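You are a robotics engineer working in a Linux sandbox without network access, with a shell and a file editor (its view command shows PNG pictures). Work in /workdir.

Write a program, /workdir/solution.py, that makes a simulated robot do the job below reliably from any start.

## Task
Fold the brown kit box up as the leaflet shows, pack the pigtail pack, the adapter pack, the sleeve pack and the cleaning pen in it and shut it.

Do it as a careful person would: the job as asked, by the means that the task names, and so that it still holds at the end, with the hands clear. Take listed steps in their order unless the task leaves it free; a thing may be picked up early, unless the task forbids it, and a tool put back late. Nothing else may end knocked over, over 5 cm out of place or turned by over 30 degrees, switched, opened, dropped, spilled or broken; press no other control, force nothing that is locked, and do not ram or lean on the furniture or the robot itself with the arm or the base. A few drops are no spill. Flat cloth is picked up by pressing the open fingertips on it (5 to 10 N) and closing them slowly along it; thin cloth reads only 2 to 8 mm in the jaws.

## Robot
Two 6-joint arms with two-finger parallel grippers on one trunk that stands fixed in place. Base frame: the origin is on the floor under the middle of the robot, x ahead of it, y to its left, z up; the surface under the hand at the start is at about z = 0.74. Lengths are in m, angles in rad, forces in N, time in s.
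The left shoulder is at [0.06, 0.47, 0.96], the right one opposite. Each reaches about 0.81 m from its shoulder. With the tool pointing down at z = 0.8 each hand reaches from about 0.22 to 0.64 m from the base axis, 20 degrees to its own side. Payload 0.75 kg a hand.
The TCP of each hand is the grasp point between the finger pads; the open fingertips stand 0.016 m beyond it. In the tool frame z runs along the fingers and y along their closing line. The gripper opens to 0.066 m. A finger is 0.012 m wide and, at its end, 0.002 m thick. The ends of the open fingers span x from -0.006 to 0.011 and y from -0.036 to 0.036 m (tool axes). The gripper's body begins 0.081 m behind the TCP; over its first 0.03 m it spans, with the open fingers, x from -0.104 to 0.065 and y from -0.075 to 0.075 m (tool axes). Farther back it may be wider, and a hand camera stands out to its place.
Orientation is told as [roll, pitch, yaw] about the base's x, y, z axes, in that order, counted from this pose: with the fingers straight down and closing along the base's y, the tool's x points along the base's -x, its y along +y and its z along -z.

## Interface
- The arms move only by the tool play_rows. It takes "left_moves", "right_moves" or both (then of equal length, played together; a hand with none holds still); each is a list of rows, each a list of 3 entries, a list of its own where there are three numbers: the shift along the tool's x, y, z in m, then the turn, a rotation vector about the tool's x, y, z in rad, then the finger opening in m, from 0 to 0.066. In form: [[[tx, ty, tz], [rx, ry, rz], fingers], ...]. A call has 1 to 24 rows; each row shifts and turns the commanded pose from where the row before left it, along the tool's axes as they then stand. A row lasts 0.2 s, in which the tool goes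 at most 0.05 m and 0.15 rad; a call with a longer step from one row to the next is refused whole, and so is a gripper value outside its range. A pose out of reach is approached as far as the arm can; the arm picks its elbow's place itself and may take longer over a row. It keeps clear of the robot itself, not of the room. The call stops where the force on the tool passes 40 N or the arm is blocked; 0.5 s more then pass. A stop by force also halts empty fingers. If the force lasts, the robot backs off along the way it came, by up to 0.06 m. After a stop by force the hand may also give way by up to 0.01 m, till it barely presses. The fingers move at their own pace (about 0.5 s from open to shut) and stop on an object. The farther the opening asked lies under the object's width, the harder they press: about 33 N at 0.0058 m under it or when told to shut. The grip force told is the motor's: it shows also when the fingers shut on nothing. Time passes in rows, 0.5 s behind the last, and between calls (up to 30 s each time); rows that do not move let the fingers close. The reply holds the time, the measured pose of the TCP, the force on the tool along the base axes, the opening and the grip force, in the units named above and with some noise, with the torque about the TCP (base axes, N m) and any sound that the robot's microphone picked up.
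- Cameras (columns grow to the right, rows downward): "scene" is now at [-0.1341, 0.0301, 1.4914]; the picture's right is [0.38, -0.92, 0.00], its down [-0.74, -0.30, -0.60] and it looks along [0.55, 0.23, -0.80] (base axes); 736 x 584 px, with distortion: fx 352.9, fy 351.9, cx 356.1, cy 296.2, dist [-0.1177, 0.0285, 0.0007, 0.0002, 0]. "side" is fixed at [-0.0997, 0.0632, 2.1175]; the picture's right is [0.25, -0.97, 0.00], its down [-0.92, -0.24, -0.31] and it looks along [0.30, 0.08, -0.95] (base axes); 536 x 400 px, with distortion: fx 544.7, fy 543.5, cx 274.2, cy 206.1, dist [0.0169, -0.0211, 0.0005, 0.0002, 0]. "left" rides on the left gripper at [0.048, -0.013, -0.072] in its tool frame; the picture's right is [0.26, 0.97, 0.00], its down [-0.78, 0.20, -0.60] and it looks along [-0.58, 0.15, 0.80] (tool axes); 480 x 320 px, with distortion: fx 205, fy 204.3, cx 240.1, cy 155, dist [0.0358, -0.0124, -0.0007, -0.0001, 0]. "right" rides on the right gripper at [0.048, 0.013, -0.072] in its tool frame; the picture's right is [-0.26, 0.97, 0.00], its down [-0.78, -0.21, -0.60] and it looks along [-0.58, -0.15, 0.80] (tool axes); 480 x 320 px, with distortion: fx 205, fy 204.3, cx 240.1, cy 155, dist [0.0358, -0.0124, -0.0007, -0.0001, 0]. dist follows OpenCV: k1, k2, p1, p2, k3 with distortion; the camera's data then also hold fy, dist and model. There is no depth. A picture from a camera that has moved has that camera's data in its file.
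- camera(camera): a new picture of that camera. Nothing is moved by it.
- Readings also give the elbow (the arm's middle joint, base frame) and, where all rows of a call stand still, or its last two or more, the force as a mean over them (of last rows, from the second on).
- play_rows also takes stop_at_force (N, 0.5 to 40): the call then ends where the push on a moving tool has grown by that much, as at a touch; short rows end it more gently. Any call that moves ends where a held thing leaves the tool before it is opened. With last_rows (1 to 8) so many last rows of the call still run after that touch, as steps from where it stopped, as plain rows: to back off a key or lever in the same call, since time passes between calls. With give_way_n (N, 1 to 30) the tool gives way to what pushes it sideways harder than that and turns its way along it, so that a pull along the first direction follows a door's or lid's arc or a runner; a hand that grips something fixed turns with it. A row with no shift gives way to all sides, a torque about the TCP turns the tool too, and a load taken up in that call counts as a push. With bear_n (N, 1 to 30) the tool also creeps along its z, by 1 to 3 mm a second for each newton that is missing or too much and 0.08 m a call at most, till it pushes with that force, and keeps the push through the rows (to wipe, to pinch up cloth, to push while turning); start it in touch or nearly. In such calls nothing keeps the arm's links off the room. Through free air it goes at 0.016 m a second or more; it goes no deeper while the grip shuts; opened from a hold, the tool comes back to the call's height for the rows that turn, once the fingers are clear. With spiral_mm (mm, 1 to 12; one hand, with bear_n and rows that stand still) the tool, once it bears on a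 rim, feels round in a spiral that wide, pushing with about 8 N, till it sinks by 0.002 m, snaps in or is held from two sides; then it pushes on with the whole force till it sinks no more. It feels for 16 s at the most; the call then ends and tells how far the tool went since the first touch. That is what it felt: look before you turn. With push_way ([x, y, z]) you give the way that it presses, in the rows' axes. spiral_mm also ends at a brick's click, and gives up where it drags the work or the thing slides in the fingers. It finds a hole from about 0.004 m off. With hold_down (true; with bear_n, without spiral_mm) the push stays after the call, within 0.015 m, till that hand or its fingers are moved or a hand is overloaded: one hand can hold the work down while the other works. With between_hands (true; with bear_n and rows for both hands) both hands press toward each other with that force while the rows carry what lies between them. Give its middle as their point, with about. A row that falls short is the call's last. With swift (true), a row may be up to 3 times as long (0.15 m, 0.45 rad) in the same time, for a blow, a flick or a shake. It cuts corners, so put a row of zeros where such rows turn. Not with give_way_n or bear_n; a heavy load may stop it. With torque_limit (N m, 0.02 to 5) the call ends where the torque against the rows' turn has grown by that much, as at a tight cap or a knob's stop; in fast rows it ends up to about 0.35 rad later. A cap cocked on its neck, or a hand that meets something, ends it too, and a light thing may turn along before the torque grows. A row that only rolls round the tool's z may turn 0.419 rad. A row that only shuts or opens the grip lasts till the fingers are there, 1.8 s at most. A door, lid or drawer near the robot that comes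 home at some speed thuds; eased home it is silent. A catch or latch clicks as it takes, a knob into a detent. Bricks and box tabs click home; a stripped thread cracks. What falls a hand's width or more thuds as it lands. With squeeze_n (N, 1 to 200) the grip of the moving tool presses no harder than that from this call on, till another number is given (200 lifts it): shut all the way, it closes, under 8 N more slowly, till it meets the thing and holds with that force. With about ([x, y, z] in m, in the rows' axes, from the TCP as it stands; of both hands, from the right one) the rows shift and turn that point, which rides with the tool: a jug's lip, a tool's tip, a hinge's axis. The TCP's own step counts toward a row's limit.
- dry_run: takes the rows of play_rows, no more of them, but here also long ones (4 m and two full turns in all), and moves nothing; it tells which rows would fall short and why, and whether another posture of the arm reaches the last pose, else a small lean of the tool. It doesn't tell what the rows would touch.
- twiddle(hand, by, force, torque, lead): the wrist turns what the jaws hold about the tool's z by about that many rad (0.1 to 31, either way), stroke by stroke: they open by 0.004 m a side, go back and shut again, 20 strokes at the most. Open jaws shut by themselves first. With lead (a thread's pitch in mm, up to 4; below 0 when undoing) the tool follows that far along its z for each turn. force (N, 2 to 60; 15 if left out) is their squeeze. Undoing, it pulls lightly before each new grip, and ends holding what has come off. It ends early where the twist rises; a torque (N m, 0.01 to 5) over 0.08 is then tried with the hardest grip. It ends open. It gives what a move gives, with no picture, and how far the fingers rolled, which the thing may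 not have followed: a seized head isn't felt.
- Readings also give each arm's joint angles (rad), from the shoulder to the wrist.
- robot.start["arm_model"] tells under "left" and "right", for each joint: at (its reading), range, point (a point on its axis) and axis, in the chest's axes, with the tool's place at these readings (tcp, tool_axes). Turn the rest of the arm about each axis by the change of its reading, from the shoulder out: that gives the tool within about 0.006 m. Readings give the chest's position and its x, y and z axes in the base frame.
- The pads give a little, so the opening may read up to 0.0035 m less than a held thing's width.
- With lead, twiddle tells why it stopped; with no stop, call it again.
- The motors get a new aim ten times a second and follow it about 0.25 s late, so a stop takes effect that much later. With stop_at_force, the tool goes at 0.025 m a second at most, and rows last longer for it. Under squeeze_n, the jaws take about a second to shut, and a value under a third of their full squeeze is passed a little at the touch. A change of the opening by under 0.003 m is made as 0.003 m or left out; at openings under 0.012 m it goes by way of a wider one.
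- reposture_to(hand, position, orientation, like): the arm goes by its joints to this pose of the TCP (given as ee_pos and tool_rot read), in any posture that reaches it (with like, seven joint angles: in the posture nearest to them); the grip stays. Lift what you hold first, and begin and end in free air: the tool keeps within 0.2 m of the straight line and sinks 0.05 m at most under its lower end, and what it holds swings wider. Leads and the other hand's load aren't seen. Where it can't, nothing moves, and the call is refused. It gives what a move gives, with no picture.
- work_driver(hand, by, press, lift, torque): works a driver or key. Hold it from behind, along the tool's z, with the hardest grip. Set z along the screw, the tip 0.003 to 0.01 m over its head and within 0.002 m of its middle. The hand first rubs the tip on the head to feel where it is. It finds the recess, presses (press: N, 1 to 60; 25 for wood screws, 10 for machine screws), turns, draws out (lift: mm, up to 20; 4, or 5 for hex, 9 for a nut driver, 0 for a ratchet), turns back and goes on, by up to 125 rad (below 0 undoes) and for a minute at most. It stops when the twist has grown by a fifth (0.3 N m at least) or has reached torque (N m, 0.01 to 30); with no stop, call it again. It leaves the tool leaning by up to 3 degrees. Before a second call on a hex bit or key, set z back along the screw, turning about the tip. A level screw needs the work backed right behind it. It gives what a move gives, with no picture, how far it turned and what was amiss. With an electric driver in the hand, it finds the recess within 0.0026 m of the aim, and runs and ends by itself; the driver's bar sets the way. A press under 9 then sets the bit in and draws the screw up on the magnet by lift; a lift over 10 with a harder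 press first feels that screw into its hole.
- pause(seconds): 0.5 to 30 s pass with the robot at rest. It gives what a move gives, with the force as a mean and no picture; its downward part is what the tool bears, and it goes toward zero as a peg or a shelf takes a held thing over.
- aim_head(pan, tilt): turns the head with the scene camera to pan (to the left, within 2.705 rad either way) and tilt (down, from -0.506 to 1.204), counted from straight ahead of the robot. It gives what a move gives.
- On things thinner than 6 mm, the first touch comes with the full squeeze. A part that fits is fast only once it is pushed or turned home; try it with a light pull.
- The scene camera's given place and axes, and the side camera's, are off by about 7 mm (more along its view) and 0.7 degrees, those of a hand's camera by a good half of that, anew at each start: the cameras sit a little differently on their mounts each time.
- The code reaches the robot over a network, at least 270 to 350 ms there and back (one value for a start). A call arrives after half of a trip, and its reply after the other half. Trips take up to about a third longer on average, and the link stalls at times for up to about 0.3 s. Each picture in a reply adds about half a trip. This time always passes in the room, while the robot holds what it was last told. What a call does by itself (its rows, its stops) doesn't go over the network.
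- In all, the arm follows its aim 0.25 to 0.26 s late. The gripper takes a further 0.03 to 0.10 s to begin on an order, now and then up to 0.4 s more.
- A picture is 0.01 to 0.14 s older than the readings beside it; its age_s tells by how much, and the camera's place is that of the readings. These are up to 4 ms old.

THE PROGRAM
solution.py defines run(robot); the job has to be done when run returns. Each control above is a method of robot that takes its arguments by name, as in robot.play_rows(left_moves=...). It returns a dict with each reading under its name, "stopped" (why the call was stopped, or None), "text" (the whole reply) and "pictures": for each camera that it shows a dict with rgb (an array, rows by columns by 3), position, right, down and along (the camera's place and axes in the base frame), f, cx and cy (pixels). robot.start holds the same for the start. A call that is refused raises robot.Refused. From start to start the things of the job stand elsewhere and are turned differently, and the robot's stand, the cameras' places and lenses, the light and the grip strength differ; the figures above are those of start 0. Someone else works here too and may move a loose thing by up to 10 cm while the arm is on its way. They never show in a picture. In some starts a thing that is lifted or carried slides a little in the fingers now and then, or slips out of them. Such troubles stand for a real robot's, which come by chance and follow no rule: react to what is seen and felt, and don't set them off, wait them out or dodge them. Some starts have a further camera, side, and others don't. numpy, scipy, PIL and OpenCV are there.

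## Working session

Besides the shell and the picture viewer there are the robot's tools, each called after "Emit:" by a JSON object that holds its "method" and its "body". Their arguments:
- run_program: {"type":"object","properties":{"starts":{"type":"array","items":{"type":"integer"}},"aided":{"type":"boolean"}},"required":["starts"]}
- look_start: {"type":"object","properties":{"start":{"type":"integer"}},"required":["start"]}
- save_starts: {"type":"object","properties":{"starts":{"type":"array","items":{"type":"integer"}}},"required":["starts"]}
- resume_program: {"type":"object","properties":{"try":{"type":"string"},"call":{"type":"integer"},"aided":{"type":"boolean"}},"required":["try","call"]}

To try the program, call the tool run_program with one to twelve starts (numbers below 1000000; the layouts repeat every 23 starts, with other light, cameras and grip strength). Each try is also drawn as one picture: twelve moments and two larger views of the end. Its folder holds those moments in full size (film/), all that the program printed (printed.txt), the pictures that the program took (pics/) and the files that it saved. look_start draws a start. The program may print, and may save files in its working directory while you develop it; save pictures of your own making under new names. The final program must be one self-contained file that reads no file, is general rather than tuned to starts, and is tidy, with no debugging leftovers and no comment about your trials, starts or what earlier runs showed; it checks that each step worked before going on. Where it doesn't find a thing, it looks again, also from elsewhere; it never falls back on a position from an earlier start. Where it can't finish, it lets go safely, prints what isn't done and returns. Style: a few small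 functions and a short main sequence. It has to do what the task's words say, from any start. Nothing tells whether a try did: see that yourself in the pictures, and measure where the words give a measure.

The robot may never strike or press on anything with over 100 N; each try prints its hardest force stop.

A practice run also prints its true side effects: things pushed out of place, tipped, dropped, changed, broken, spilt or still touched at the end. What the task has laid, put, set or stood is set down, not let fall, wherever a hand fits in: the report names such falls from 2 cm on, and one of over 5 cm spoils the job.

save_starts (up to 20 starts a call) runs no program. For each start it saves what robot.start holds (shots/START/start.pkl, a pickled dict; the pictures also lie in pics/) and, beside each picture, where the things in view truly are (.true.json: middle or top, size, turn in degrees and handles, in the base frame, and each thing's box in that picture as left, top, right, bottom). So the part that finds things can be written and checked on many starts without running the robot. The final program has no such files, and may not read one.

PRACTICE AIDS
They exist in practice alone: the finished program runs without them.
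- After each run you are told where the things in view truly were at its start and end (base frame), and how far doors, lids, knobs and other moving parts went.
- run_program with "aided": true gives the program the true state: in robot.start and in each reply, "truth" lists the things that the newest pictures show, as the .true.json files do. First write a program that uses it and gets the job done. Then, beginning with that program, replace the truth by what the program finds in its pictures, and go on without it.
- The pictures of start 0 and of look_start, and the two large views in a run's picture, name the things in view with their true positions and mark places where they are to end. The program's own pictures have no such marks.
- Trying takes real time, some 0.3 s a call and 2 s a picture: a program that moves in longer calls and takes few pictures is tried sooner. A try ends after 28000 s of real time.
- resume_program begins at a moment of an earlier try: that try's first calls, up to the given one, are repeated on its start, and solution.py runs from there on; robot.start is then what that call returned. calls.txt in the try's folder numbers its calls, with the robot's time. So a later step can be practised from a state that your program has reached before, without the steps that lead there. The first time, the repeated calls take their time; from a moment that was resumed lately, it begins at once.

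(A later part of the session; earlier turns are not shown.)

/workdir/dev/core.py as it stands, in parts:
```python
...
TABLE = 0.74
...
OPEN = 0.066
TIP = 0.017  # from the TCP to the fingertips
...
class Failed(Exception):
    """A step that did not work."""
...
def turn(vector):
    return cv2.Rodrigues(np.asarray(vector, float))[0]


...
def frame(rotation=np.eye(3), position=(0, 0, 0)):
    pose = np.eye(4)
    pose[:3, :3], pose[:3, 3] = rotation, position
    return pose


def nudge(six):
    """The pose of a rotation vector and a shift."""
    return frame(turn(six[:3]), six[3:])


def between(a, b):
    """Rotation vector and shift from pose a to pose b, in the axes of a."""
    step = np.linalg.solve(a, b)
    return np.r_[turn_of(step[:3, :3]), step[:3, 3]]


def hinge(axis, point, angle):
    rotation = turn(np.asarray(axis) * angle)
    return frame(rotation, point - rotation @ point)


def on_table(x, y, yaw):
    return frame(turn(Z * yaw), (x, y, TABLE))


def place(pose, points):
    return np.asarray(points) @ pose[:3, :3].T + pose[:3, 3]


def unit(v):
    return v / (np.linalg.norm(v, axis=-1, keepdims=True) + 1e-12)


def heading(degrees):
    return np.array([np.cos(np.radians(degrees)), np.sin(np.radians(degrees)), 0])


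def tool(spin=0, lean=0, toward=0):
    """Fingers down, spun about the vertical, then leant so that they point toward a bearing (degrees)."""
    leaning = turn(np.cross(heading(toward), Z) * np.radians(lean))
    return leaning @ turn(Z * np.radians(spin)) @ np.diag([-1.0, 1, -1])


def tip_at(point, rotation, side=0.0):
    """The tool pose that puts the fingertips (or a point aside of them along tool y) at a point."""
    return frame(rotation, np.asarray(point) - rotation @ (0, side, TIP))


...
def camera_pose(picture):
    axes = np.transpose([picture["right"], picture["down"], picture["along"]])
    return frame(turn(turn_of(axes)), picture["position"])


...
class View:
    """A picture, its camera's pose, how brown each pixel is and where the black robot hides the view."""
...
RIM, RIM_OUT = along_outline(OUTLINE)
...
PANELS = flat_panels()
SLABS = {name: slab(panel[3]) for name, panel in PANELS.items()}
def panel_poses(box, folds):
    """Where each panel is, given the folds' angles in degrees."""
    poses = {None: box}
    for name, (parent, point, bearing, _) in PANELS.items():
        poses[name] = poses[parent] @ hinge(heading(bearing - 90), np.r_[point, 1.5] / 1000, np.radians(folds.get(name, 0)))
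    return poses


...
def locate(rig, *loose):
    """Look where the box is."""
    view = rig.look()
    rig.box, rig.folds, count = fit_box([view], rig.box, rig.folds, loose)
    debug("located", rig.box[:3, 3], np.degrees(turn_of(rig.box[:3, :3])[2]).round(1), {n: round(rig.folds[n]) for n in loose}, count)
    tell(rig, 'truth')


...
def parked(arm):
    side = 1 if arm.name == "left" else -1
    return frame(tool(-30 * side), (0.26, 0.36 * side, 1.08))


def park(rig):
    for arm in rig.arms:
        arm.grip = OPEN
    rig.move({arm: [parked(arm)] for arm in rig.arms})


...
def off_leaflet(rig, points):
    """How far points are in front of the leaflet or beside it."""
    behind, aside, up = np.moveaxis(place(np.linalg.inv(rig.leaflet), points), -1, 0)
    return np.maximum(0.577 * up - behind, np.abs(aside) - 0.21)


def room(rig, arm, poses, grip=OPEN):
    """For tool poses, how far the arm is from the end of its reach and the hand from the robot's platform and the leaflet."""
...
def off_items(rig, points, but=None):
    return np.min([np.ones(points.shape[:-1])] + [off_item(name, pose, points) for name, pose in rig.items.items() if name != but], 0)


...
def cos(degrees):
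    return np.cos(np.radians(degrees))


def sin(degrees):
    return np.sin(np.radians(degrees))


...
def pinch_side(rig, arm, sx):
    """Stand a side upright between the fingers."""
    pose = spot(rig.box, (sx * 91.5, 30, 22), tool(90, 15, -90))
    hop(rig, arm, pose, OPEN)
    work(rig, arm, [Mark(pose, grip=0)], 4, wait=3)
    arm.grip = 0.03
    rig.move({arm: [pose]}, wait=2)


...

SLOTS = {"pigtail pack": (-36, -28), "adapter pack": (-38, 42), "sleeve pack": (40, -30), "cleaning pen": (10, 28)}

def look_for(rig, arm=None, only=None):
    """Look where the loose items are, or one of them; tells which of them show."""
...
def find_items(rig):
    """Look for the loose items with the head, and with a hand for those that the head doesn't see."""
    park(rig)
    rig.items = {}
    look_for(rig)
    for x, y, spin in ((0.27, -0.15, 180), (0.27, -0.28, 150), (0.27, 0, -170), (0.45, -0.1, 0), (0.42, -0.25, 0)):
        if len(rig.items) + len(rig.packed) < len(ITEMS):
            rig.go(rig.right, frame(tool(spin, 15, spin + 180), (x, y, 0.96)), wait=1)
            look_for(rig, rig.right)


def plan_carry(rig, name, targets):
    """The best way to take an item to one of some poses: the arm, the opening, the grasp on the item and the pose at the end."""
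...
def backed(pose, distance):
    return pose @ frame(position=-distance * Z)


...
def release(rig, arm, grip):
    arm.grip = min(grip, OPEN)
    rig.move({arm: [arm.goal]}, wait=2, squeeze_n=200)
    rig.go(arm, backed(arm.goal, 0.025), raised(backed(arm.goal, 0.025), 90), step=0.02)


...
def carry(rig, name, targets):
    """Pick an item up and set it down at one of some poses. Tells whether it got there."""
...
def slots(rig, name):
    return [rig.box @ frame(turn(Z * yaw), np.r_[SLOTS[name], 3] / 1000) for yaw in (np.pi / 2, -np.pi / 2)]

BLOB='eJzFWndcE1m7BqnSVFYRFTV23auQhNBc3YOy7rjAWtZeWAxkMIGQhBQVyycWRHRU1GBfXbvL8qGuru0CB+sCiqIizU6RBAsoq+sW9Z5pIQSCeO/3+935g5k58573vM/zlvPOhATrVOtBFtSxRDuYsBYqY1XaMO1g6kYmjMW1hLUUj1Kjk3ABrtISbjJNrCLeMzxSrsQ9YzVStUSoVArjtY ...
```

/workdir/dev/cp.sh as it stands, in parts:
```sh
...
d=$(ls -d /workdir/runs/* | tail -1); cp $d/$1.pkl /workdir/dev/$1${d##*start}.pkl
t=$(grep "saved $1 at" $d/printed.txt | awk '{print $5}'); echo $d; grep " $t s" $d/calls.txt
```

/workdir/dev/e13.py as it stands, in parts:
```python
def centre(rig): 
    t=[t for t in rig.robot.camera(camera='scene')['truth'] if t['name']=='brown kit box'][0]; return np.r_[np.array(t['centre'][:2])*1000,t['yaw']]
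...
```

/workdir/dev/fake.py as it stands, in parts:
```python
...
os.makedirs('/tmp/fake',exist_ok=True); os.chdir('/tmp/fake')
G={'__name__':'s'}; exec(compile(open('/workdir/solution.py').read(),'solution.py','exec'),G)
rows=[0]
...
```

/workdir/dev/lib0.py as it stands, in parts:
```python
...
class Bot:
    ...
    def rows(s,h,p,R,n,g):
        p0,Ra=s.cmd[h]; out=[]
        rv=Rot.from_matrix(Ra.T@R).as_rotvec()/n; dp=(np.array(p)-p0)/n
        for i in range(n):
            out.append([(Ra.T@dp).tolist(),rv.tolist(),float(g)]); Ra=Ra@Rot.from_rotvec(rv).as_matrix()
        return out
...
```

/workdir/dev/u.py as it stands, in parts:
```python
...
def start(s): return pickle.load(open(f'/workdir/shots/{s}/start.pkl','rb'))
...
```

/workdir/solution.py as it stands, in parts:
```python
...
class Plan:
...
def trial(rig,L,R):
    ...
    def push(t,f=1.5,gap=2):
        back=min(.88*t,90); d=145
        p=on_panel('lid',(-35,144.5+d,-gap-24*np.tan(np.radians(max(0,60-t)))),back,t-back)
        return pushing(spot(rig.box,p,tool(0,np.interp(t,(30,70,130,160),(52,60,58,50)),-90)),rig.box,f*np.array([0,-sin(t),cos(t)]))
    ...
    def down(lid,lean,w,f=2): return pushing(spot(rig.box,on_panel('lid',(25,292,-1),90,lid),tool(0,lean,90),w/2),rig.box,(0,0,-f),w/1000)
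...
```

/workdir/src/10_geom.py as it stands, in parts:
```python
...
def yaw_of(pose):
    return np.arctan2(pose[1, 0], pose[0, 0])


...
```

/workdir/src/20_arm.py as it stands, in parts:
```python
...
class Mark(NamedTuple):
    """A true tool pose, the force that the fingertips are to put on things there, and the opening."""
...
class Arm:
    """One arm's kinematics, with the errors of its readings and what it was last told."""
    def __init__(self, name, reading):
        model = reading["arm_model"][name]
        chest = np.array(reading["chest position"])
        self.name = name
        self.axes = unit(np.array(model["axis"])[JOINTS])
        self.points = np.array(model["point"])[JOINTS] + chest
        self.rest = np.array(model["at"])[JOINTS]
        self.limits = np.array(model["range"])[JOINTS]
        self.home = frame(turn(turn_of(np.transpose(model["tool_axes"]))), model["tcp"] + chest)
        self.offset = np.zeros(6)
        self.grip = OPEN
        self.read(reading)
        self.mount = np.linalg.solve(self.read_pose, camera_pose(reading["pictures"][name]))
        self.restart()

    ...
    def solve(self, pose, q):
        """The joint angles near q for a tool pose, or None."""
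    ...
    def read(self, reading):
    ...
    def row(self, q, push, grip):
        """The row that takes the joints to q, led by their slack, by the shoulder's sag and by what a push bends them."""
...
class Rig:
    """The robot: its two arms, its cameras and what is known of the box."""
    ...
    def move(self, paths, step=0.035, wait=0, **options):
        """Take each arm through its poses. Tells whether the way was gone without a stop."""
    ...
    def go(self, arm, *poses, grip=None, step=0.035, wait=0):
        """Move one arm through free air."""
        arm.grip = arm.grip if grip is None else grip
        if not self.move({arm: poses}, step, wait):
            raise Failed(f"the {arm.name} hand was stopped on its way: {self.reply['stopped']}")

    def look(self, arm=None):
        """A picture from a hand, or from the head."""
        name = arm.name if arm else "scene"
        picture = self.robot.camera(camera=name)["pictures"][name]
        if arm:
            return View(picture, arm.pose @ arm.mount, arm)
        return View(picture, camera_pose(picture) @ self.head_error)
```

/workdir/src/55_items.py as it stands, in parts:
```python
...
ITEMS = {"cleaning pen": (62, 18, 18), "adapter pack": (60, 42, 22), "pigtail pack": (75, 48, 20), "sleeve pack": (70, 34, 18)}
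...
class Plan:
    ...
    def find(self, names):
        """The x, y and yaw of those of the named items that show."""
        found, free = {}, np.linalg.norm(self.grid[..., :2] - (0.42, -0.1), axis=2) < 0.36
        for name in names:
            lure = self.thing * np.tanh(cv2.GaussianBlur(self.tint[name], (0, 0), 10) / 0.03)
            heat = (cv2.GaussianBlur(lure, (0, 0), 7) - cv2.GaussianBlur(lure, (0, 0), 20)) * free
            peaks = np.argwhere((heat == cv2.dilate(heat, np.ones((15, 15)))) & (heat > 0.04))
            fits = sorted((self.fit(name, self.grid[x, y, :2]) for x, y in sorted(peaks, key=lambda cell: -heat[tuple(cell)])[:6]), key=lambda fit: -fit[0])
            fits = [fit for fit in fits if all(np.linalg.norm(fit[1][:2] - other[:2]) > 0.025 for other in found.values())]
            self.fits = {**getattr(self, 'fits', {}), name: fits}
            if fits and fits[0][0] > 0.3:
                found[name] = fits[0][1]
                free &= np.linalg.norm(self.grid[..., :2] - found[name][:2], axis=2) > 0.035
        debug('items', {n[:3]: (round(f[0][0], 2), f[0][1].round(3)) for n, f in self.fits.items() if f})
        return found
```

View /workdir/dev/a.png

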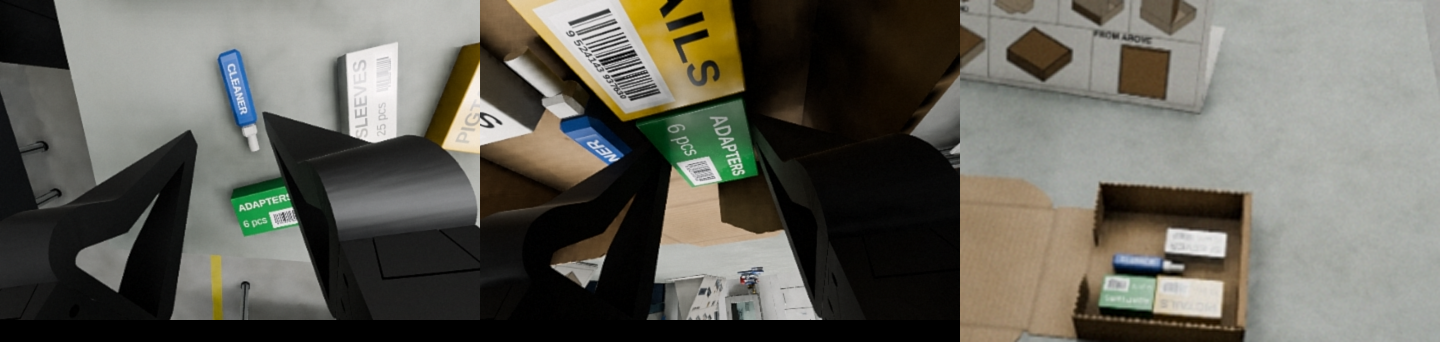

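```bash
cd /workdir; python3 - <<'E'
s=open('src/58_room.py').read()
s+='''

def station(rig, x, y, *hands):
    """The pose for the box nearest to x, y in which it is clear of the leaflet and each hand has room at its pose on the box."""
    shifts = np.array(list(product(np.arange(-0.08, 0.081, 0.005), np.arange(-0.2, 0.061, 0.01), [0])))
    card = np.vstack([place(pose, SLABS[name][0][:len(PANELS[name][3])]) for name, pose in panel_poses(np.eye(4), rig.folds).items()])
    best = (np.inf, None)
    for yaw in np.radians(np.arange(-20, 51, 5)):
        poses = np.tile(on_table(x, y, yaw), (len(shifts), 1, 1))
        poses[:, :3, 3] += shifts
        margin = np.min([off_leaflet(rig, card @ poses[0, :3, :3].T + poses[:, None, :3, 3]).min(1) - 0.003]
                        + [room(rig, arm, poses @ pose, grip) for arm, pose, grip in hands], 0)
        cost = np.linalg.norm(shifts, axis=1) + 0.15 * (abs(yaw) + abs(yaw - yaw_of(rig.box)) / 2) - 10 * np.minimum(margin, 0)
        best = min(best, (cost.min(), poses[cost.argmin()], margin[cost.argmin()]), key=lambda found: found[0])
    debug("station", x, y, best[1][:2, 3], np.degrees(yaw_of(best[1])).round(), round(best[2], 3))
    return best[1]
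'''
open('src/58_room.py','w').write(s)
E
cat > src/59_moves.py <<'E'


# ---------------------------------------------------------------- moves about the box (lengths in mm, angles in degrees)

def spot(base, point, rotation, side=0.0):
    """The tool pose with the fingertips, or a point aside of them, at a point of a frame."""
    return base @ tip_at(np.divide(point, 1000), rotation, side / 1000)


def pushing(pose, base, force, grip=None):
    return Mark(pose, base[:3, :3] @ force, grip)


def raised(pose, height):
    """The pose straight above, with the fingertips at least so high over the table."""
    return frame(pose[:3, :3], pose[:3, 3] + Z * max(0, TABLE + height / 1000 - place(pose, Z * TIP)[2]))


def work(rig, arm, marks, step, **options):
    """Take one hand through marks, by so many mm a row."""
    if not rig.move({arm: marks}, step / 1000, **options):
        raise Failed(f"the {arm.name} hand was stopped: {rig.reply['stopped']}")


def set_grip(rig, arm, opening, squeeze=200):
    arm.grip = min(opening / 1000, OPEN)
    rig.move({arm: [Mark(arm.goal, arm.push)]}, wait=2 if squeeze == 200 else 4, squeeze_n=squeeze)


def let_go(rig, arm):
    """Ease off what a hand presses on."""
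    if arm.push.any():
        work(rig, arm, [arm.goal, frame(position=0.01 * Z) @ arm.goal], 5)


def hop(rig, arm, pose, grip, height=85):
    """Go up, over and down to a pose."""
    let_go(rig, arm)
    rig.go(arm, raised(arm.goal, height))
    rig.go(arm, raised(pose, height), grip=grip)
    work(rig, arm, [pose], 16)


def aside(rig, arm):
    """Take a hand out of the way."""
    let_go(rig, arm)
    if np.linalg.norm(between(arm.goal, parked(arm))) > 0.05:
        rig.go(arm, raised(arm.goal, 110), parked(arm))


def other(rig, arm):
    return rig.left if arm is rig.right else rig.right


class Hold(NamedTuple):
    """Where and how a hand presses the box on the table with shut fingertips."""
    hand: str
    point: tuple
    rotation: np.ndarray
    force: float = 18

    def on(self, rig):
        return getattr(rig, self.hand), spot(np.eye(4), self.point, self.rotation), 0


def press(rig, arm, pose, force):
    work(rig, arm, [Mark(pose, arm.push), Mark(pose, -force * Z)], 4)


def hold(rig, how):
    """Press on the box, after a last look from just above whether it is still there."""
    arm, pose, _ = how.on(rig)
    for _ in range(3):
        hop(rig, arm, rig.box @ frame(position=0.014 * Z) @ pose, 0, max(85, how.point[2] + 50))
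        if locate(rig) < 0.015:
            return press(rig, arm, rig.box @ pose, how.force)
    raise Failed("the box does not stay in its place")


def brace(rig, arm, base, force=4):
    """Let a hand that presses on the card lean against a push that will come toward a crease."""
    work(rig, arm, [Mark(arm.goal, arm.push[2] * Z + force * base[:3, 0])], 4)


def slide(rig, arms, target):
    """Draw the box to a pose with the hands that press on it, each led by the table's friction."""
    way = between(rig.box, target)
    parts = np.linspace(0, 1, 2 + int((np.linalg.norm(way[3:]) + 0.25 * abs(way[2])) / 0.008))
    paths = {}
    for arm in arms:
        poses = np.array([rig.box @ nudge(way * part) @ np.linalg.solve(rig.box, arm.goal) for part in parts])
        ahead = unit(np.gradient((poses @ (0, 0, TIP, 1))[:, :3], axis=0))
        paths[arm] = [Mark(pose, arm.push[2] * (Z - 0.3 * lead)) for pose, lead in zip(poses, ahead)] + [Mark(poses[-1], arm.push[2] * Z)]
    rig.move(paths, 0.012)
    rig.box = target


def bring(rig, target, holder, helper=None):
    """Slide the box to a pose and keep hold of it there. It takes a second hand to turn it."""
    hold(rig, holder)
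    for _ in range(4):
        way, holds = between(rig.box, target), [holder]
        if helper and abs(way[2]) > np.radians(4):
            holds.append(helper)
            hold(rig, helper)
        elif np.linalg.norm(way[3:]) < 0.006:
            return
        slide(rig, [how.on(rig)[0] for how in holds], target if holds[1:] else frame(rig.box[:3, :3], target[:3, 3]))
        for how in holds[1:]:
            aside(rig, how.on(rig)[0])
        locate(rig)
        arm, pose, _ = holder.on(rig)
        if not arm.push.any() or np.linalg.norm(place(arm.pose, Z * TIP) - place(rig.box @ pose, Z * TIP)) > 0.012:
            hold(rig, holder)
    if np.linalg.norm(between(rig.box, target)[3:]) > 0.02:
        raise Failed("the box could not be slid")
E
cat > src/60_fold.py <<'E'


# ---------------------------------------------------------------- folding a panel that lies flat

def crease_frame(box, name, along=0):
    """The frame on the table under a flat panel's hinge, with x across the panel."""
    _, point, bearing, _ = PANELS[name]
    return box @ frame(turn(Z * np.radians(bearing)), np.r_[point, 0] / 1000) @ frame(position=Y * along / 1000)


def finger(base, attitude, x, z, lean=8, push=(0, 0, 0), grip=66, outer=1):
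    """The mark for the outer (or the inner) fingertip at a point of a crease's frame, leant from an attitude toward the hinge."""
    rotation = turn(Y * np.radians(lean)) @ attitude
    return pushing(spot(base, (x, 0, z), rotation, outer * grip / 2 * np.sign(rotation[0, 1])), base, push, grip / 1000)


def lift_edge(rig, arm, base, width, attitude, angle, force, lean=6):
    """Let one finger close on a panel's edge with a steady force and carry the edge up. Tells whether it kept the edge."""
    mark = partial(finger, base, attitude, lean=lean)

    def tip():
        return 1000 * place(np.linalg.solve(base, arm.pose), (0, arm.width / 2 * np.sign(attitude[0, 1]), TIP))

    work(rig, arm, [mark(width + 8, 9), mark(width + 8, 0, push=(0, 0, -3))], 4)
    rig.move({arm: [mark(width + 4, 0, push=(-4, 0, -3))._replace(grip=0)]}, wait=3, squeeze_n=4.5)
    x, first = tip()[0], 1000 * arm.width
    rig.move({arm: [mark(x, 0, push=(-4, 0, -8), grip=first)._replace(grip=0)]}, wait=1)
    snap(rig, 'seated', arm, base)
    z = tip()[2]
    arc = [mark(x + width * (cos(a) - 1), z + width * sin(a), push=(-force, 0, 0), grip=first)._replace(grip=0) for a in np.linspace(0, angle, angle // 4)]
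    kept = rig.move({arm: [arc[0]._replace(push=arc[0].push - 5 * Z)] + arc}, 0.006, wait=1, squeeze_n=force) and arm.width > 0.03
    snap(rig, 'lifted %s' % kept, arm, base)
    arm.grip = OPEN
    rig.move({arm: [arm.goal]}, wait=1, squeeze_n=200)
    work(rig, arm, [mark(width + 8, width * sin(angle) - 5)], 10)
    return kept


def push_over(rig, arm, base, width, attitude, angle, leans=(8, 8), grip=66):
    """Get a finger under a lifted panel and push it round its hinge."""
    mark = partial(finger, base, attitude, grip=grip)

    def under(a, force=3):
        radius, behind = width - min(3 + 0.3 * a, 11), 1.5 if grip else 3.5
        x, z = radius * cos(a) + behind * sin(a), 1.5 + radius * sin(a) - behind * cos(a)
        return mark(x, max(z, 3), np.interp(a, (0, angle), leans), (-force * sin(a), 0, force * cos(a)))

    work(rig, arm, [mark(width + 12, 5, leans[0])] + [under(a) for a in np.linspace(0, angle, angle // 9)], 8, wait=1)
    if angle > 160:
        work(rig, arm, [under(angle, 9)], 8, wait=1)
    snap(rig, 'folded', arm, base)
    work(rig, arm, [under(a, 0) for a in np.linspace(angle, 0.5 * angle, 6)] + [mark(width * cos(0.5 * angle) + 22, width - 8, leans[0])], 12)


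def lift(rig, arm, name, width, attitude, along=0, beyond=0, lifts=((29, 8), (52, 6.5)), lean=6, clear=8):
    """Lift a panel's edge, further each time, so that its crease sets; the other hand holds the box down."""
    for _ in range(4):
        brace(rig, other(rig, arm), crease_frame(rig.box, name))
        locate(rig)
        base = crease_frame(rig.box, name, along) @ frame(position=X * beyond / 1000)
        hop(rig, arm, finger(base, attitude, width + clear, 12, lean).pose, OPEN)
        if all(lift_edge(rig, arm, base, width, attitude, angle, force, lean) for angle, force in lifts):
            return snap(rig, 'set', arm, base)
        rig.go(arm, raised(arm.goal, 85))
    raise Failed(f"the {name} could not be lifted")


# ---------------------------------------------------------------- sides and ears

FRONT_END = Hold("right", (0, -178, 6), tool(-10, 38, 80), 16)
FLOOR_FRONT = Hold("right", (0, -72, 6), tool(-10, 38, 80), 18)
BACK_WALL = Hold("left", (70, 120, 6), tool(0, 20, -90), 16)
LID = Hold("left", (0, 230, 6), tool(0, 25, -90), 16)


def side_station(rig, name, s):
    edge = finger(crease_frame(np.eye(4), name, 20), tool(90 * s), 61, 0).pose
    return station(rig, 0.372 - 0.027 * s, 0.195, (rig.left, edge, OPEN), FLOOR_FRONT.on(rig))


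def raise_sides(rig):
    left = rig.left
    bring(rig, side_station(rig, "far side", 1), FRONT_END, BACK_WALL)
    for name, s in (("far side", 1), ("near side", -1)):
        bring(rig, side_station(rig, name, s), FLOOR_FRONT, LID)
        lift(rig, left, name, 53.2, tool(90 * s), 20)
        rig.folds[name] = 40
        locate(rig, name)
        push_over(rig, left, crease_frame(rig.box, name, 20), 53.2, tool(90 * s), 132)
        rig.folds[name] = 68
        aside(rig, left)
        snap(rig, name, left)


def fold_ear(rig, arm, sx, sy, angle):
    """Sweep an ear round with one finger, then squeeze it toward its side so that it stays in."""
    def behind(a, upright, gap, grip):
        up, inward = np.array([sx * cos(upright), 0, sin(upright)]), np.array([-sx * sin(upright), 0, cos(upright)])
        way, back = cos(a) * sy * Y + sin(a) * inward, sin(a) * sy * Y - cos(a) * inward
        point = np.array([sx * 91.5, sy * 88.2, 1.5]) + 26 * up + 35 * way + gap * back
        return Mark(spot(rig.box, point, tool(sx * sy * min(a * 2 / 3, 90)), sy * grip / 2), grip=grip / 1000)

    hop(rig, arm, behind(0, 72, 27, 66).pose, OPEN)
    stages = np.array([(0, 72, 16, 66), (90, 72, 9, 62), (135, 78, 4, 40), (150, 86, 3, 26), (168, 90, 2, 13)])
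    sweep = [behind(a, *(np.interp(a, stages[:, 0], s) for s in stages.T[1:])) for a in np.linspace(0, angle, angle // 11)]
    rig.move({arm: sweep}, 0.009, wait=1)
    snap(rig, 'ear', arm)
    work(rig, arm, [sweep[-3], raised(sweep[-3].pose, 70)], 8)
    rig.folds[("near" if sx < 0 else "far") + (" front ear" if sy < 0 else " back ear")] = 0.57 * (angle - 11)


def fold_ears(rig):
    ears = [(rig.left, spot(np.eye(4), (x, -120, 26), tool()), OPEN) for x in (-115, 115)]
    bring(rig, station(rig, 0.36, 0.195, FRONT_END.on(rig), *ears), FRONT_END, LID)
    for sy, angle in ((-1, 122), (1, 170)):
        for sx in (-1, 1):
            locate(rig)
            fold_ear(rig, rig.left, sx, sy, angle)
    aside(rig, rig.right)
    snap(rig, 'ears', rig.left)
E
cat > src/65_front.py <<'E'


# ---------------------------------------------------------------- the front wall

FLOOR = Hold("left", (0, 10, 6), tool(0, 30, -90))
TRAY = {"near side": 90, "far side": 90, "near front ear": 90, "far front ear": 90, "front wall": 90, "wall top": 90, "inner wall": 90}


def crease_wall_top(rig):
    """Lift the inner wall's end and fold it well over while the other hand holds the front wall flat."""
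    left, right = rig.arms
    hold(rig, FLOOR)
    lift(rig, right, "front wall", 53.5, tool(90), beyond=56.5)
    base = crease_frame(rig.box, "front wall") @ frame(position=X * 0.0565)
    rig.go(right, finger(base, tool(90), 75, 30, 40, grip=0))
    rig.folds.update({"wall top": 14, "inner wall": 10})
    locate(rig)
    let_go(rig, left)
    rig.go(left, spot(rig.box, (0, -118, 16), tool(0, 42, -90)))
    press(rig, left, spot(rig.box, (0, -118, 5), tool(0, 42, -90)), 18)
    push_over(rig, right, crease_frame(rig.box, "front wall") @ frame(position=X * 0.0565), 53.5, tool(90), 135, (40, 55), 0)
    aside(rig, right)
    rig.folds.update({"wall top": 60, "inner wall": 9})
    snap(rig, 'creased', left)


def raise_front(rig):
    """Push the front wall upright and pin its top in the V of the fingers."""
    right = rig.right
    lift(rig, right, "front wall", 54, tool(90), -15, lifts=[(25, 7)], lean=30, clear=36)
    mark = partial(finger, crease_frame(rig.box, "front wall", -15), tool(90))
    work(rig, right, [mark(60, 5, 35)], 10)
    work(rig, right, [mark(44 * cos(a) + 1.5 * sin(a), 1.5 + 44 * sin(a) - 1.5 * cos(a), max(35, 13 + a / 2), (-2 * sin(a), 0, 0)) for a in range(10, 91, 10)], 8)
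    work(rig, right, [mark(1.5, 46, 58, (-2, 0, 0), grip) for grip in (50, 35, 22)] + [mark(1.5, 47, 58, (-2, 0, -9), 13)], 5, wait=1)
    snap(rig, 'pinned', right)


def pinch_side(rig, arm, s):
    """Stand a side upright between the fingers."""
    hop(rig, arm, spot(rig.box, (s * 91.5, 30, 22), tool(90, 15, -90)), OPEN)
    work(rig, arm, [Mark(arm.goal, grip=0)], 4, wait=3)
    set_grip(rig, arm, 30)
    snap(rig, 'side', rig.right)


def roll_in(rig):
    """Roll the inner wall over the ears with one finger, and squeeze it home against the front wall."""
    left, right = rig.arms
    mark = partial(finger, crease_frame(rig.box, "front wall", -15), tool(90))
    base = crease_frame(rig.box, "front wall", 45)

    def on_inner_wall(b, grip, force=3.5, gap=0):
        r = np.interp(b, (0, 60), (40, 44))
        x, z = -6.9 - r * cos(b) - (1.5 + gap) * sin(b), 54.5 - r * sin(b) + (1.5 + gap) * cos(b)
        return finger(base, tool(90), x, z, np.interp(b, (0, 60), (-30, -22)), (force * sin(b), 0, -force * cos(b) - 1), grip, -1)

    hop(rig, left, on_inner_wall(0, 58, 0, 20).pose, 0.058, 100)
    work(rig, left, [on_inner_wall(b, 58) for b in (0, 15, 30, 45)] + [on_inner_wall(64, 44)], 6)
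    snap(rig, '64', left, base)
    work(rig, right, [mark(1.5, 47, 58, grip=13), mark(8, 50, 58, grip=30)], 5)
    work(rig, left, [Mark(frame(position=0.008 * base[:3, :3] @ (cos(22), 0, sin(22))) @ left.pose, 2 * Z, 0.01)], 3, wait=3)
    snap(rig, 'squeezed', left, base)
    for wider in (3, 3, 18):
        left.grip = left.width + wider / 1000
        rig.move({left: [Mark(left.goal, -4 * Z)]}, wait=2)
    rig.go(left, raised(left.goal, 100), step=0.02)
    rig.go(right, mark(25, 65, 58, grip=40), step=0.008)
    aside(rig, right)
    snap(rig, 'rolled', left)


def lock_front(rig):
    """Raise the front wall, roll the inner wall in and press its tabs into the floor."""
    crease_wall_top(rig)
    hold(rig, FLOOR)
    raise_front(rig)
    for s in (-1, 1):
        pinch_side(rig, rig.left, s)
    rig.heard = ""
    roll_in(rig)
    rig.folds.update(TRAY)
    hold(rig, Hold("left", (0, -85, 56), tool(90, 10, -90), 20))
    snap(rig, 'pressed', rig.left)
    aside(rig, rig.left)
    debug('heard', rig.heard.count('click'))
    if "click" not in rig.heard:
        raise Failed("the tabs did not click into the floor")
E
python3 - <<'E'
s=open('/workdir/src/70_pack.py').read()
s=s.replace('"adapter pack": (-38, 42)','"adapter pack": (-38, 46)').replace('"pigtail pack": (-36, -28)','"pigtail pack": (-36, -29)')
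s=s.replace('''    arm.grip = min(grip, OPEN)
    rig.move({arm: [arm.goal]}, wait=2, squeeze_n=200)
''','''    set_grip(rig, arm, 1000 * grip)
''').replace('''                arm.grip = 0
                rig.move({arm: [start]}, wait=5, squeeze_n=12)
''','''                set_grip(rig, arm, 0, 12)
''')
s=s.replace('''    park(rig)
    rig.items = {}
''','''    for arm in rig.arms:
        aside(rig, arm)
    rig.items = {}
''').replace('''            look_for(rig, rig.right)
''','''            look_for(rig, rig.right)
    debug('items', {n[:3]: p.round(3) for n, p in rig.items.items()})
''')
s+='''

def draw_nearer(rig, name):
    """Press on an item that no grasp reaches and draw it a little toward where the hands reach well."""
    top = np.r_[rig.items[name][:2], TABLE + ITEMS[name][2] / 1000 + 0.002]
    ends = [top + 0.05 * heading(bearing) for bearing in range(0, 360, 15)]
    end = min(ends, key=lambda end: np.linalg.norm(end[:2] - (0.38, -0.13)) - min(off_items(rig, end, name), 0.04) / 2)
    ways = [(arm, tool(spin, lean, spin)) for arm in rig.arms for spin in range(-60, 61, 15) for lean in (-15, 15, 30, 42)]
    arm, rotation = max(ways, key=lambda way: min(room(rig, way[0], np.array([tip_at(p, way[1]) for p in (top, end)]), 0).min(), 0.02) + 0.01 * abs(way[1][2, 2]))
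    aside(rig, other(rig, arm))
    hop(rig, arm, tip_at(top + 0.015 * Z, rotation), 0)
    press(rig, arm, tip_at(top, rotation), 7)
    lead = 7 * (0.4 * unit(end - top) - Z)
    rig.move({arm: [Mark(tip_at(top, rotation), lead), Mark(tip_at(end, rotation), lead)]}, 0.008, wait=1)
    snap(rig, 'drawn', arm)
    aside(rig, arm)


def move_item(rig, name, targets):
    """Bring an item to one of some poses, or else nearer. Tells whether it got there."""
    if plan_carry(rig, name, targets) is None:
        return draw_nearer(rig, name)
    return carry(rig, name, targets)


def outline(name, poses):
    """Points round an item that lies at each x, y and yaw."""
    half = np.add(ITEMS[name][:2], (40 * (name == "cleaning pen"), 0)) / 2000
    rim = np.array([(x * half[0], y * half[1], 0) for x, y in product((-1, 0, 1), repeat=2)])
    return np.array([place(on_table(*pose), rim) for pose in np.reshape(poses, (-1, 3))])


def off_work(site, points):
    """How far points are from the room that the blank and the hands need at a site."""
    x, y, _ = np.moveaxis(place(np.linalg.inv(site), points), -1, 0)
    return np.minimum(np.maximum(np.abs(x - 0.025) - 0.19, -0.17 - y), np.maximum(np.abs(x - 0.025) - 0.13, -0.265 - y))


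def free_spots(rig, name, site, table):
    """Some poses for an item that are out of the way and on the table, whose known part is given as a polygon."""
    poses = np.array(list(product(np.arange(0.26, 0.56, 0.015), np.arange(-0.3, 0.1, 0.015), np.arange(4) * np.pi / 4)))
    points = outline(name, poses)
    inside = np.array([cv2.pointPolygonTest(table, (x, y), True) for x, y, _ in poses])
    margin = np.min([off_work(site, points).min(1) - 0.005, off_work(rig.box, points).min(1) + 0.05, off_items(rig, points, name).min(1) - 0.02,
                     off_leaflet(rig, points).min(1) - 0.03, inside + 0.035], 0)
    cost = np.linalg.norm(poses[:, :2] - (0.38, -0.13), axis=1) / 20 - np.minimum(margin, 0.012)
    return [on_table(*poses[k]) @ frame(turn(Z * half)) for k in np.argsort(cost)[:4] if margin[k] > -0.005 for half in (0, np.pi)]


def clear_table(rig):
    """Move the items that lie where the blank is to be folded."""
    site = side_station(rig, "far side", 1)
    find_items(rig)
    known = [place(rig.box, RIM), place(rig.leaflet, [(0, -0.2, 0), (0, 0.2, 0)])] + [outline(*item)[0] for item in rig.items.items()]
    table = cv2.convexHull(np.vstack(known)[:, :2].astype(np.float32))
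    for _ in range(8):
        blocking = sorted((off_work(site, outline(name, pose)).min(), name) for name, pose in rig.items.items())
        moves = [(name, spots) for gap, name in blocking if gap < 0 and (spots := free_spots(rig, name, site, table))]
        debug('blocking', [(round(g, 3), n) for g, n in blocking if g < 0], [(n, s[0][:2, 3]) for n, s in moves])
        if not moves:
            break
        move_item(rig, *moves[0])
        find_items(rig)
    aside(rig, rig.right)


def pack(rig):
    """Slide the tray to where the right hand reaches into it, and put the items in, the nearest first."""
    inside = (rig.right, spot(np.eye(4), (0, 46, 9), tool(90, 20, 90)), OPEN)
    bring(rig, station(rig, 0.34, 0.07, inside), LID)
    find_items(rig)
    for _ in range(16):
        if not rig.items:
            break
        locate(rig)
        name = max(rig.items, key=lambda name: rig.items[name][1])
        if move_item(rig, name, slots(rig, name)):
            rig.packed.add(name)
            del rig.items[name]
        else:
            find_items(rig)
    aside(rig, rig.right)
    things(rig)
    if len(rig.packed) < len(ITEMS):
        raise Failed("not packed: " + ", ".join(set(ITEMS) - rig.packed))
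'''
open('/workdir/src/70_pack.py','w').write(s)
s=open('/workdir/src/55_items.py').read()
s=s.replace("""        debug('items', {n[:3]: (round(f[0][0], 2), f[0][1].round(3)) for n, f in self.fits.items() if f})
""","").replace("""            self.fits = {**getattr(self, 'fits', {}), name: fits}
""","""            debug('  ', name[:3], [(round(float(f[0]), 2), f[1].round(3)) for f in fits[:2]])
""")
open('/workdir/src/55_items.py','w').write(s)
E
cat > src/75_close.py <<'E'


# ---------------------------------------------------------------- the lid

WALL_TOP = Hold("right", (0, -89, 57), tool(0, 35, 90), 15)


def on_lid(x, y=218):
    return Hold("right", (x, y, 6), tool(70, 35, 80))


def fold_flap(rig):
    """Crease the flap only so far that it stays springy: it is what keeps the lid shut."""
    left = rig.left
    site = station(rig, 0.36, -0.11, on_lid(0, 200).on(rig))
    bring(rig, site, LID, WALL_TOP)
    aside(rig, left)
    bring(rig, site, on_lid(0, 200))
    lift(rig, left, "flap", 44.2, tool(-90))
    rig.folds["flap"] = 40
    locate(rig, "flap")
    push_over(rig, left, crease_frame(rig.box, "flap"), 44.2, tool(-90), 115, (25, 45))
    rig.folds["flap"] = 55
    aside(rig, left)
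    snap(rig, 'flap', left)


def fold_wings(rig):
    """Fold each wing flat onto the lid, so that it springs back no further than upright."""
    left = rig.left
    for name, s in (("far wing", 1), ("near wing", -1)):
        edge = finger(crease_frame(np.eye(4), name, 10 * s), tool(90 * s), 51, 0).pose
        bring(rig, station(rig, 0.369 - 0.019 * s, -0.11, (left, edge, OPEN), on_lid(-35 * s).on(rig)), on_lid(-35 * s))
        lift(rig, left, name, 43.2, tool(90 * s), 10 * s)
        rig.folds[name] = 40
        locate(rig, name)
        push_over(rig, left, crease_frame(rig.box, name, 22 * s), 43.2, tool(90 * s, 30, -90 * s), 178)
        rig.folds[name] = 98
        aside(rig, left)
        snap(rig, name, left)


def on_panel(name, point, back, lid, flap=0):
    """Where a point of the flat blank is when the back wall, the lid and the flap stand at some angles."""
    return 1000 * place(panel_poses(np.eye(4), {"back wall": back, "lid": lid, "flap": flap})[name], np.divide(point, 1000))


def lift_lid(rig):
    """Take the lid by its near wing and raise it with the back wall, so that it stays ajar of the table."""
    left = rig.left

    def on_wing(back, up=0):
        rotation = turn(X * np.radians(back)) @ turn(Y * np.radians(10)) @ tool(-90, np.interp(back, (0, 40), (-15, 20)) - back, 90)
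        return spot(np.eye(4), on_panel("lid", (-83.5, 245, 22 + up), back, 0), rotation)

    bring(rig, station(rig, 0.375, -0.11, (left, on_wing(0), 0.04), WALL_TOP.on(rig)), WALL_TOP, LID)
    hop(rig, left, rig.box @ on_wing(0), 0.04, 100)
    set_grip(rig, left, 0, 8)
    snap(rig, 'pinched', left)
    work(rig, left, [rig.box @ on_wing(back) for back in (5, 10, 20, 30, 40, 50, 60, 66, 50, 40, 30, 20)], 12, wait=1)
    set_grip(rig, left, 30)
    rig.go(left, backed(left.goal, 0.06))
    hop(rig, left, spot(rig.box, (-30, 385, 16), tool(0, 52, -90)), 0, 140)
    rig.folds["back wall"] = 15
    locate(rig, "back wall")
    snap(rig, 'behind', left)


def swing_lid(rig):
    """Get under the lid and push it over the tray, which the other hand holds down till the flap comes near."""
    left, right = rig.arms
    low = tool(0, 44, 90)

    def behind_lid(t, force=1.5, gap=2):
        back = min(0.88 * t, 90)
        point = on_panel("lid", (-35, 289.5, -gap - 24 * np.tan(np.radians(max(0, 60 - t)))), back, t - back)
        rotation = tool(0, np.interp(t, (30, 70, 130, 160), (52, 60, 58, 50)), -90)
        return pushing(spot(rig.box, point, rotation), rig.box, force * np.array([0, -sin(t), cos(t)]))

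    let_go(rig, right)
    work(rig, right, [spot(rig.box, (0, -89, 68), low)], 8)
    press(rig, right, spot(rig.box, (0, -89, 58), low), 9)
    work(rig, left, [spot(rig.box, (-30, 305, 16), tool(0, 52, -90))] + [behind_lid(t) for t in (25, 35, 45, *range(60, 141, 10), 147)], 12, wait=1)
    snap(rig, '147', left)
    let_go(rig, right)
    work(rig, right, [spot(rig.box, (0, -110, 76), low), spot(rig.box, (0, -160, 90), low)], 8)
    work(rig, left, [behind_lid(153), behind_lid(158)], 10, wait=1)
    rig.folds.update({"back wall": 90, "lid": 67})
    locate(rig, "lid")
    snap(rig, '158', left)
    rig.go(right, spot(rig.box, (25, -160, 150), tool(0, 25, 90)), frame(position=(0, -0.01, 0.03)) @ straddle(rig, 68, 55).pose, grip=straddle(rig, 68, 55).grip)
    work(rig, right, [straddle(rig, 69, 55)], 6, wait=1)
    snap(rig, 'on flap', right)
    work(rig, left, [behind_lid(158, 0), behind_lid(158, 0, 25)], 8)


def straddle(rig, lid, flap, down=30):
    """The mark with one finger on the lid and the other on its flap."""
    on_top, in_front = on_panel("lid", (25, 292, -1), 90, lid), on_panel("flap", (25, 318.3 + down, -1), 90, lid, flap)
    _, ahead, up = on_top - in_front
    return Mark(spot(rig.box, (on_top + in_front) / 2, tool(0, np.degrees(np.arctan2(up, ahead)), 90)), grip=np.hypot(ahead, up) / 1000)


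def tuck(rig):
    """Bend the flap in behind the front wall and press the lid home, with the other hand behind the back wall."""
    left, right = rig.arms
    rear = tool(90, 35, -90)

    def on_top(lid, lean, grip, force=2):
        return pushing(spot(rig.box, on_panel("lid", (25, 292, -1), 90, lid), tool(0, lean, 90), grip / 2), rig.box, (0, 0, -force), grip / 1000)

    rig.go(left, frame(position=0.09 * rig.box[:3, 1]) @ left.goal, spot(rig.box, (20, 125, 110), rear), spot(rig.box, (20, 118, 45), rear), grip=0.06)
    work(rig, left, [spot(rig.box, (20, 102, 42), rear)], 6, wait=1)
    snap(rig, 'backed', left)
    for mark in [straddle(rig, *pair) for pair in ((70, 72), (71, 90), (72, 108), (76, 108), (80, 104, 22))]:
        work(rig, right, [mark], 4, wait=1)
    snap(rig, 'in', right)
    for mark in (on_top(81, 25, 42), on_top(84, 10, 42), on_top(87, 0, 40), on_top(90, 0, 36), on_top(90, 0, 36, 8)):
        work(rig, right, [mark], 4, wait=1)
    snap(rig, 'home', right)
    work(rig, right, [right.goal, raised(right.goal, 70)], 5)
    aside(rig, right)
    work(rig, left, [spot(rig.box, (20, 125, 45), rear)], 10)
    aside(rig, left)
    rig.folds.update({"back wall": 90, "lid": 90, "flap": 90})


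def shut(rig):
    swing_lid(rig)
    tuck(rig)
    locate(rig, "lid")
    snap(rig, 'shut', rig.left)
E
cat > src/80_main.py <<'E'


# ---------------------------------------------------------------- the job

STEPS = (("finding the blank", survey), ("making room", clear_table), ("raising the sides", raise_sides), ("folding the ears in", fold_ears),
         ("locking the front wall", lock_front), ("packing", pack), ("folding the flap", fold_flap), ("folding the wings", fold_wings),
         ("raising the lid", lift_lid), ("shutting the box", shut))


def withdraw(rig):
    """Let go and take both hands away."""
    for arm in rig.arms:
        with suppress(Failed, rig.robot.Refused):
            aside(rig, arm)


def run(robot):
    rig = Rig(robot)
    for k, (_, step) in enumerate(STEPS):
        try:
            step(rig)
        except (Failed, robot.Refused) as error:
            withdraw(rig)
            return print(f"Stopped: {error}. Not done: {', '.join(name for name, _ in STEPS[k:])}.")
    print("The box is folded, packed and shut.")
E
cat > src/05_debug.py <<'E'
import pickle, os, time
import numpy as np
np.set_printoptions(suppress=True, linewidth=220, precision=4)
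AIDED = [False]; TRUTH = {}
def debug(*a):
    with open('log.txt', 'a') as f: print(*a, file=f)
def plain(o):
    if isinstance(o, (list, tuple)): return [plain(i) for i in o]
    if isinstance(o, dict): return {k: plain(v) for k, v in o.items()}
    if type(o).__name__ == 'View': return dict(view=1, rgb=o.rgb, pose=o.pose, arm=o.arm.name if o.arm else None, q=o.q, f=o.focus[0], fy=o.focus[1], cx=o.centre[0], cy=o.centre[1], dist=o.dist)
    if type(o).__name__ == 'Arm': return dict(o.__dict__)
    return o
def keep(name, o): pickle.dump(plain(o), open(name + '.pkl', 'wb'))
SHORT = {'left side':'Ls','right side':'Rs','left front ear':'LFe','right front ear':'RFe','left back ear':'LBe','right back ear':'RBe','front wall':'FW','wall top':'WT','inner wall':'IW','back wall':'BW','lid':'Lid','left lid wing':'Lw','right lid wing':'Rw','lid flap':'Fl'}
LAST = {}
def truth_line(truth):
    """the box and the folds that changed since they were last told"""
    out = []
    for t in truth or []:
        n = t['name'].replace('brown kit box', '').strip()
        if n == '': out.insert(0, '[%.3f %.3f %d%s]' % (*t['centre'][:2], t['yaw'], ' tilt %d' % t['tilt'] if t['tilt'] else ''))
        elif n in SHORT and abs(t['now'] - LAST.get(n, 0)) > 2.5: out.append('%s=%.0f' % (SHORT[n], t['now'])); LAST[n] = t['now']
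    return ' '.join(out)
def truth_box(rig): return truth_line(rig.seen.get('truth'))
def tips(arm, base): return [(place(np.linalg.inv(base) @ arm.pose, (0, s * arm.width / 2, TIP)) * 1000).round().astype(int) for s in ((-1, 1) if arm.width > .003 else (0,))]
def snap(rig, tag, arm, base=None, cams=('scene',)):
    T = {}
    if rig.robot.start.get('truth'):
        for c in cams + (arm.name,):
            for t in rig.robot.camera(camera=c).get('truth') or []: T[t['name']] = t
    base = rig.box if base is None else base
    debug('%4.0f' % rig.reply['time_s'], tag, truth_line(list(T.values())), *tips(arm, base), 'F', (base[:3, :3].T @ arm.force).round().astype(int), 'w%.1f' % (arm.width * 1000), (rig.reply['stopped'] or '')[:80], *[l for l in rig.reply['text'].split('\n') if 'sound' in l or 'heard' in l or 'reach' in l])
def things(rig):
    inv = np.linalg.inv(rig.box)
    debug([(t['name'][:3], (1000 * place(inv, t['centre'])).round().tolist(), t['yaw'], t['tilt']) for t in rig.robot.camera(camera='scene').get('truth') or [] if 'box' not in t['name']])
def save_rig(rig, name='rig'):
    pickle.dump(dict(arms=[dict(a.__dict__) for a in rig.arms], rest={k: v for k, v in rig.__dict__.items() if k not in ('robot', 'arms', 'left', 'right', 'seen')}), open(name + '.pkl', 'wb'))
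    debug('saved', name, 'at time', getattr(rig, 'reply', {}).get('time_s'))
def load_rig(robot, blob):
    import base64, zlib
    d = pickle.loads(zlib.decompress(base64.b64decode(blob)))
    rig = Rig.__new__(Rig); rig.robot = robot; rig.folds = {}; rig.__dict__.update(d['rest'])
    rig.arms = [Arm.__new__(Arm) for _ in range(2)]
    for a, s in zip(rig.arms, d['arms']): a.__dict__.update(s)
    rig.left, rig.right = rig.arms
    return rig
def log(rig, rows, options):
    if rig.reply['stopped'] or 'reach' in rig.reply['text']: debug('   STOP', rig.reply['time_s'], rig.reply['stopped'], *[l for l in rig.reply['text'].split('\n') if 'reach' in l])
    with open('moves.pkl', 'ab') as f:
        pickle.dump(dict(box=rig.box, t=rig.reply['time_s'], stopped=rig.reply['stopped'], text=rig.reply['text'], options=options, n={k: len(v) for k, v in rows.items()}, arms={a.name: dict(q=a.q, aim=a.aim, slack=a.slack, push=a.push, command=a.command, force=a.force, pose=a.pose) for a in rig.arms}), f)
def log_look(rig, reply, view):
    rig.seen = reply
    with open('looks.pkl', 'ab') as f:
        pickle.dump(dict(t=reply.get('time_s'), box=rig.box, folds=dict(rig.folds), truth=reply.get('truth'), arm=view.arm.name if view.arm else None, pose=view.pose, leaflet=rig.leaflet), f)
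E
python3 - <<'E'
s=open('/workdir/src/20_arm.py').read()
a=s.index('        picture = self.robot.camera')
s=s[:a]+'''        reply = self.robot.camera(camera=name)
        picture = reply["pictures"][name]
        view = View(picture, arm.pose @ arm.mount if arm else camera_pose(picture) @ self.head_error, arm)
        log_look(self, reply, view)
        return view
'''
open('/workdir/src/20_arm.py','w').write(s)
E
cat > dev/go.py <<'E'
def run(robot):
    import traceback
    rig = load_rig(robot, BLOB) if 'BLOB' in globals() else Rig(robot)
    names = [step.__name__ for _, step in STEPS]
    try:
        for name, step in STEPS[names.index(FIRST):names.index(FINAL) + 1]:
            debug('=====', step.__name__); save_rig(rig, step.__name__)
            step(rig)
        save_rig(rig, 'end'); print('done')
    except (Failed, robot.Refused) as e:
        debug('FAILED', e, traceback.format_exc()[-700:]); print('FAILED in', step.__name__, str(e)[:200]); withdraw(rig)
    except Exception:
        debug(traceback.format_exc()); print(traceback.format_exc()[-600:])
E
cat > mk.py <<'E'
#!/usr/bin/env python3
"""mk.py [first [final [run]]]: a development build of solution.py that runs these steps, from the run's saved state; mk.py final: the clean build;
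mk.py dev/eN.py run step: an experiment from a saved state"""
import sys,glob,base64,zlib,pickle,re
a=sys.argv[1:]
def blob(run,step):
    d=glob.glob('/workdir/runs/%s_*'%run)[0]; r=pickle.load(open(f'{d}/{step}.pkl','rb')); r['rest']['heard']=''; t=r['rest']['reply']['time_s']; r['rest']['reply']['pictures']={}
    print(d.split('/')[-1],[l.strip() for l in open(d+'/calls.txt') if ' %s s'%t in l][:2])
    return '\nBLOB=%r\n'%base64.b64encode(zlib.compress(pickle.dumps(r))).decode()
if a[:1]==['final']:
    s=''.join(open(f).read() for f in sorted(glob.glob('/workdir/src/[1-8]*.py')))
    s=re.sub(r'(?m)^( *)return snap\(.*\n',r'\1return\n',s)
    s=re.sub(r'(?m)^ *(snap|debug|keep|log|log_look|things|save_rig)\(.*\n','',s)
else:
    s=''.join(open(f).read() for f in sorted(glob.glob('/workdir/src/[0-8]*.py')))
    open('/workdir/dev/core.py','w').write(s)
    if a and a[0].endswith('.py'):
        s+=blob(a[1],a[2])+open('/workdir/dev/h.py').read()+open(a[0]).read()
    else:
        s+='\nFIRST,FINAL=%r,%r\n'%((a+['survey'])[0],a[1] if len(a)>1 else 'shut')+(blob(a[2],a[0]) if len(a)>2 else '')+open('/workdir/dev/go.py').read()
open('/workdir/solution.py','w').write(s); compile(s,'s','exec')
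E
cat > dev/h.py <<'E'
def run(robot):
    import traceback
    rig=load_rig(robot,BLOB)
    try: trial(rig,*rig.arms)
    except (Failed, robot.Refused) as e: debug('FAILED',e, traceback.format_exc()[-500:]); print('FAILED',e)
E
./mk.py; python3 -m pyflakes solution.py 2>/dev/null | head
```

```text
(no output)
```

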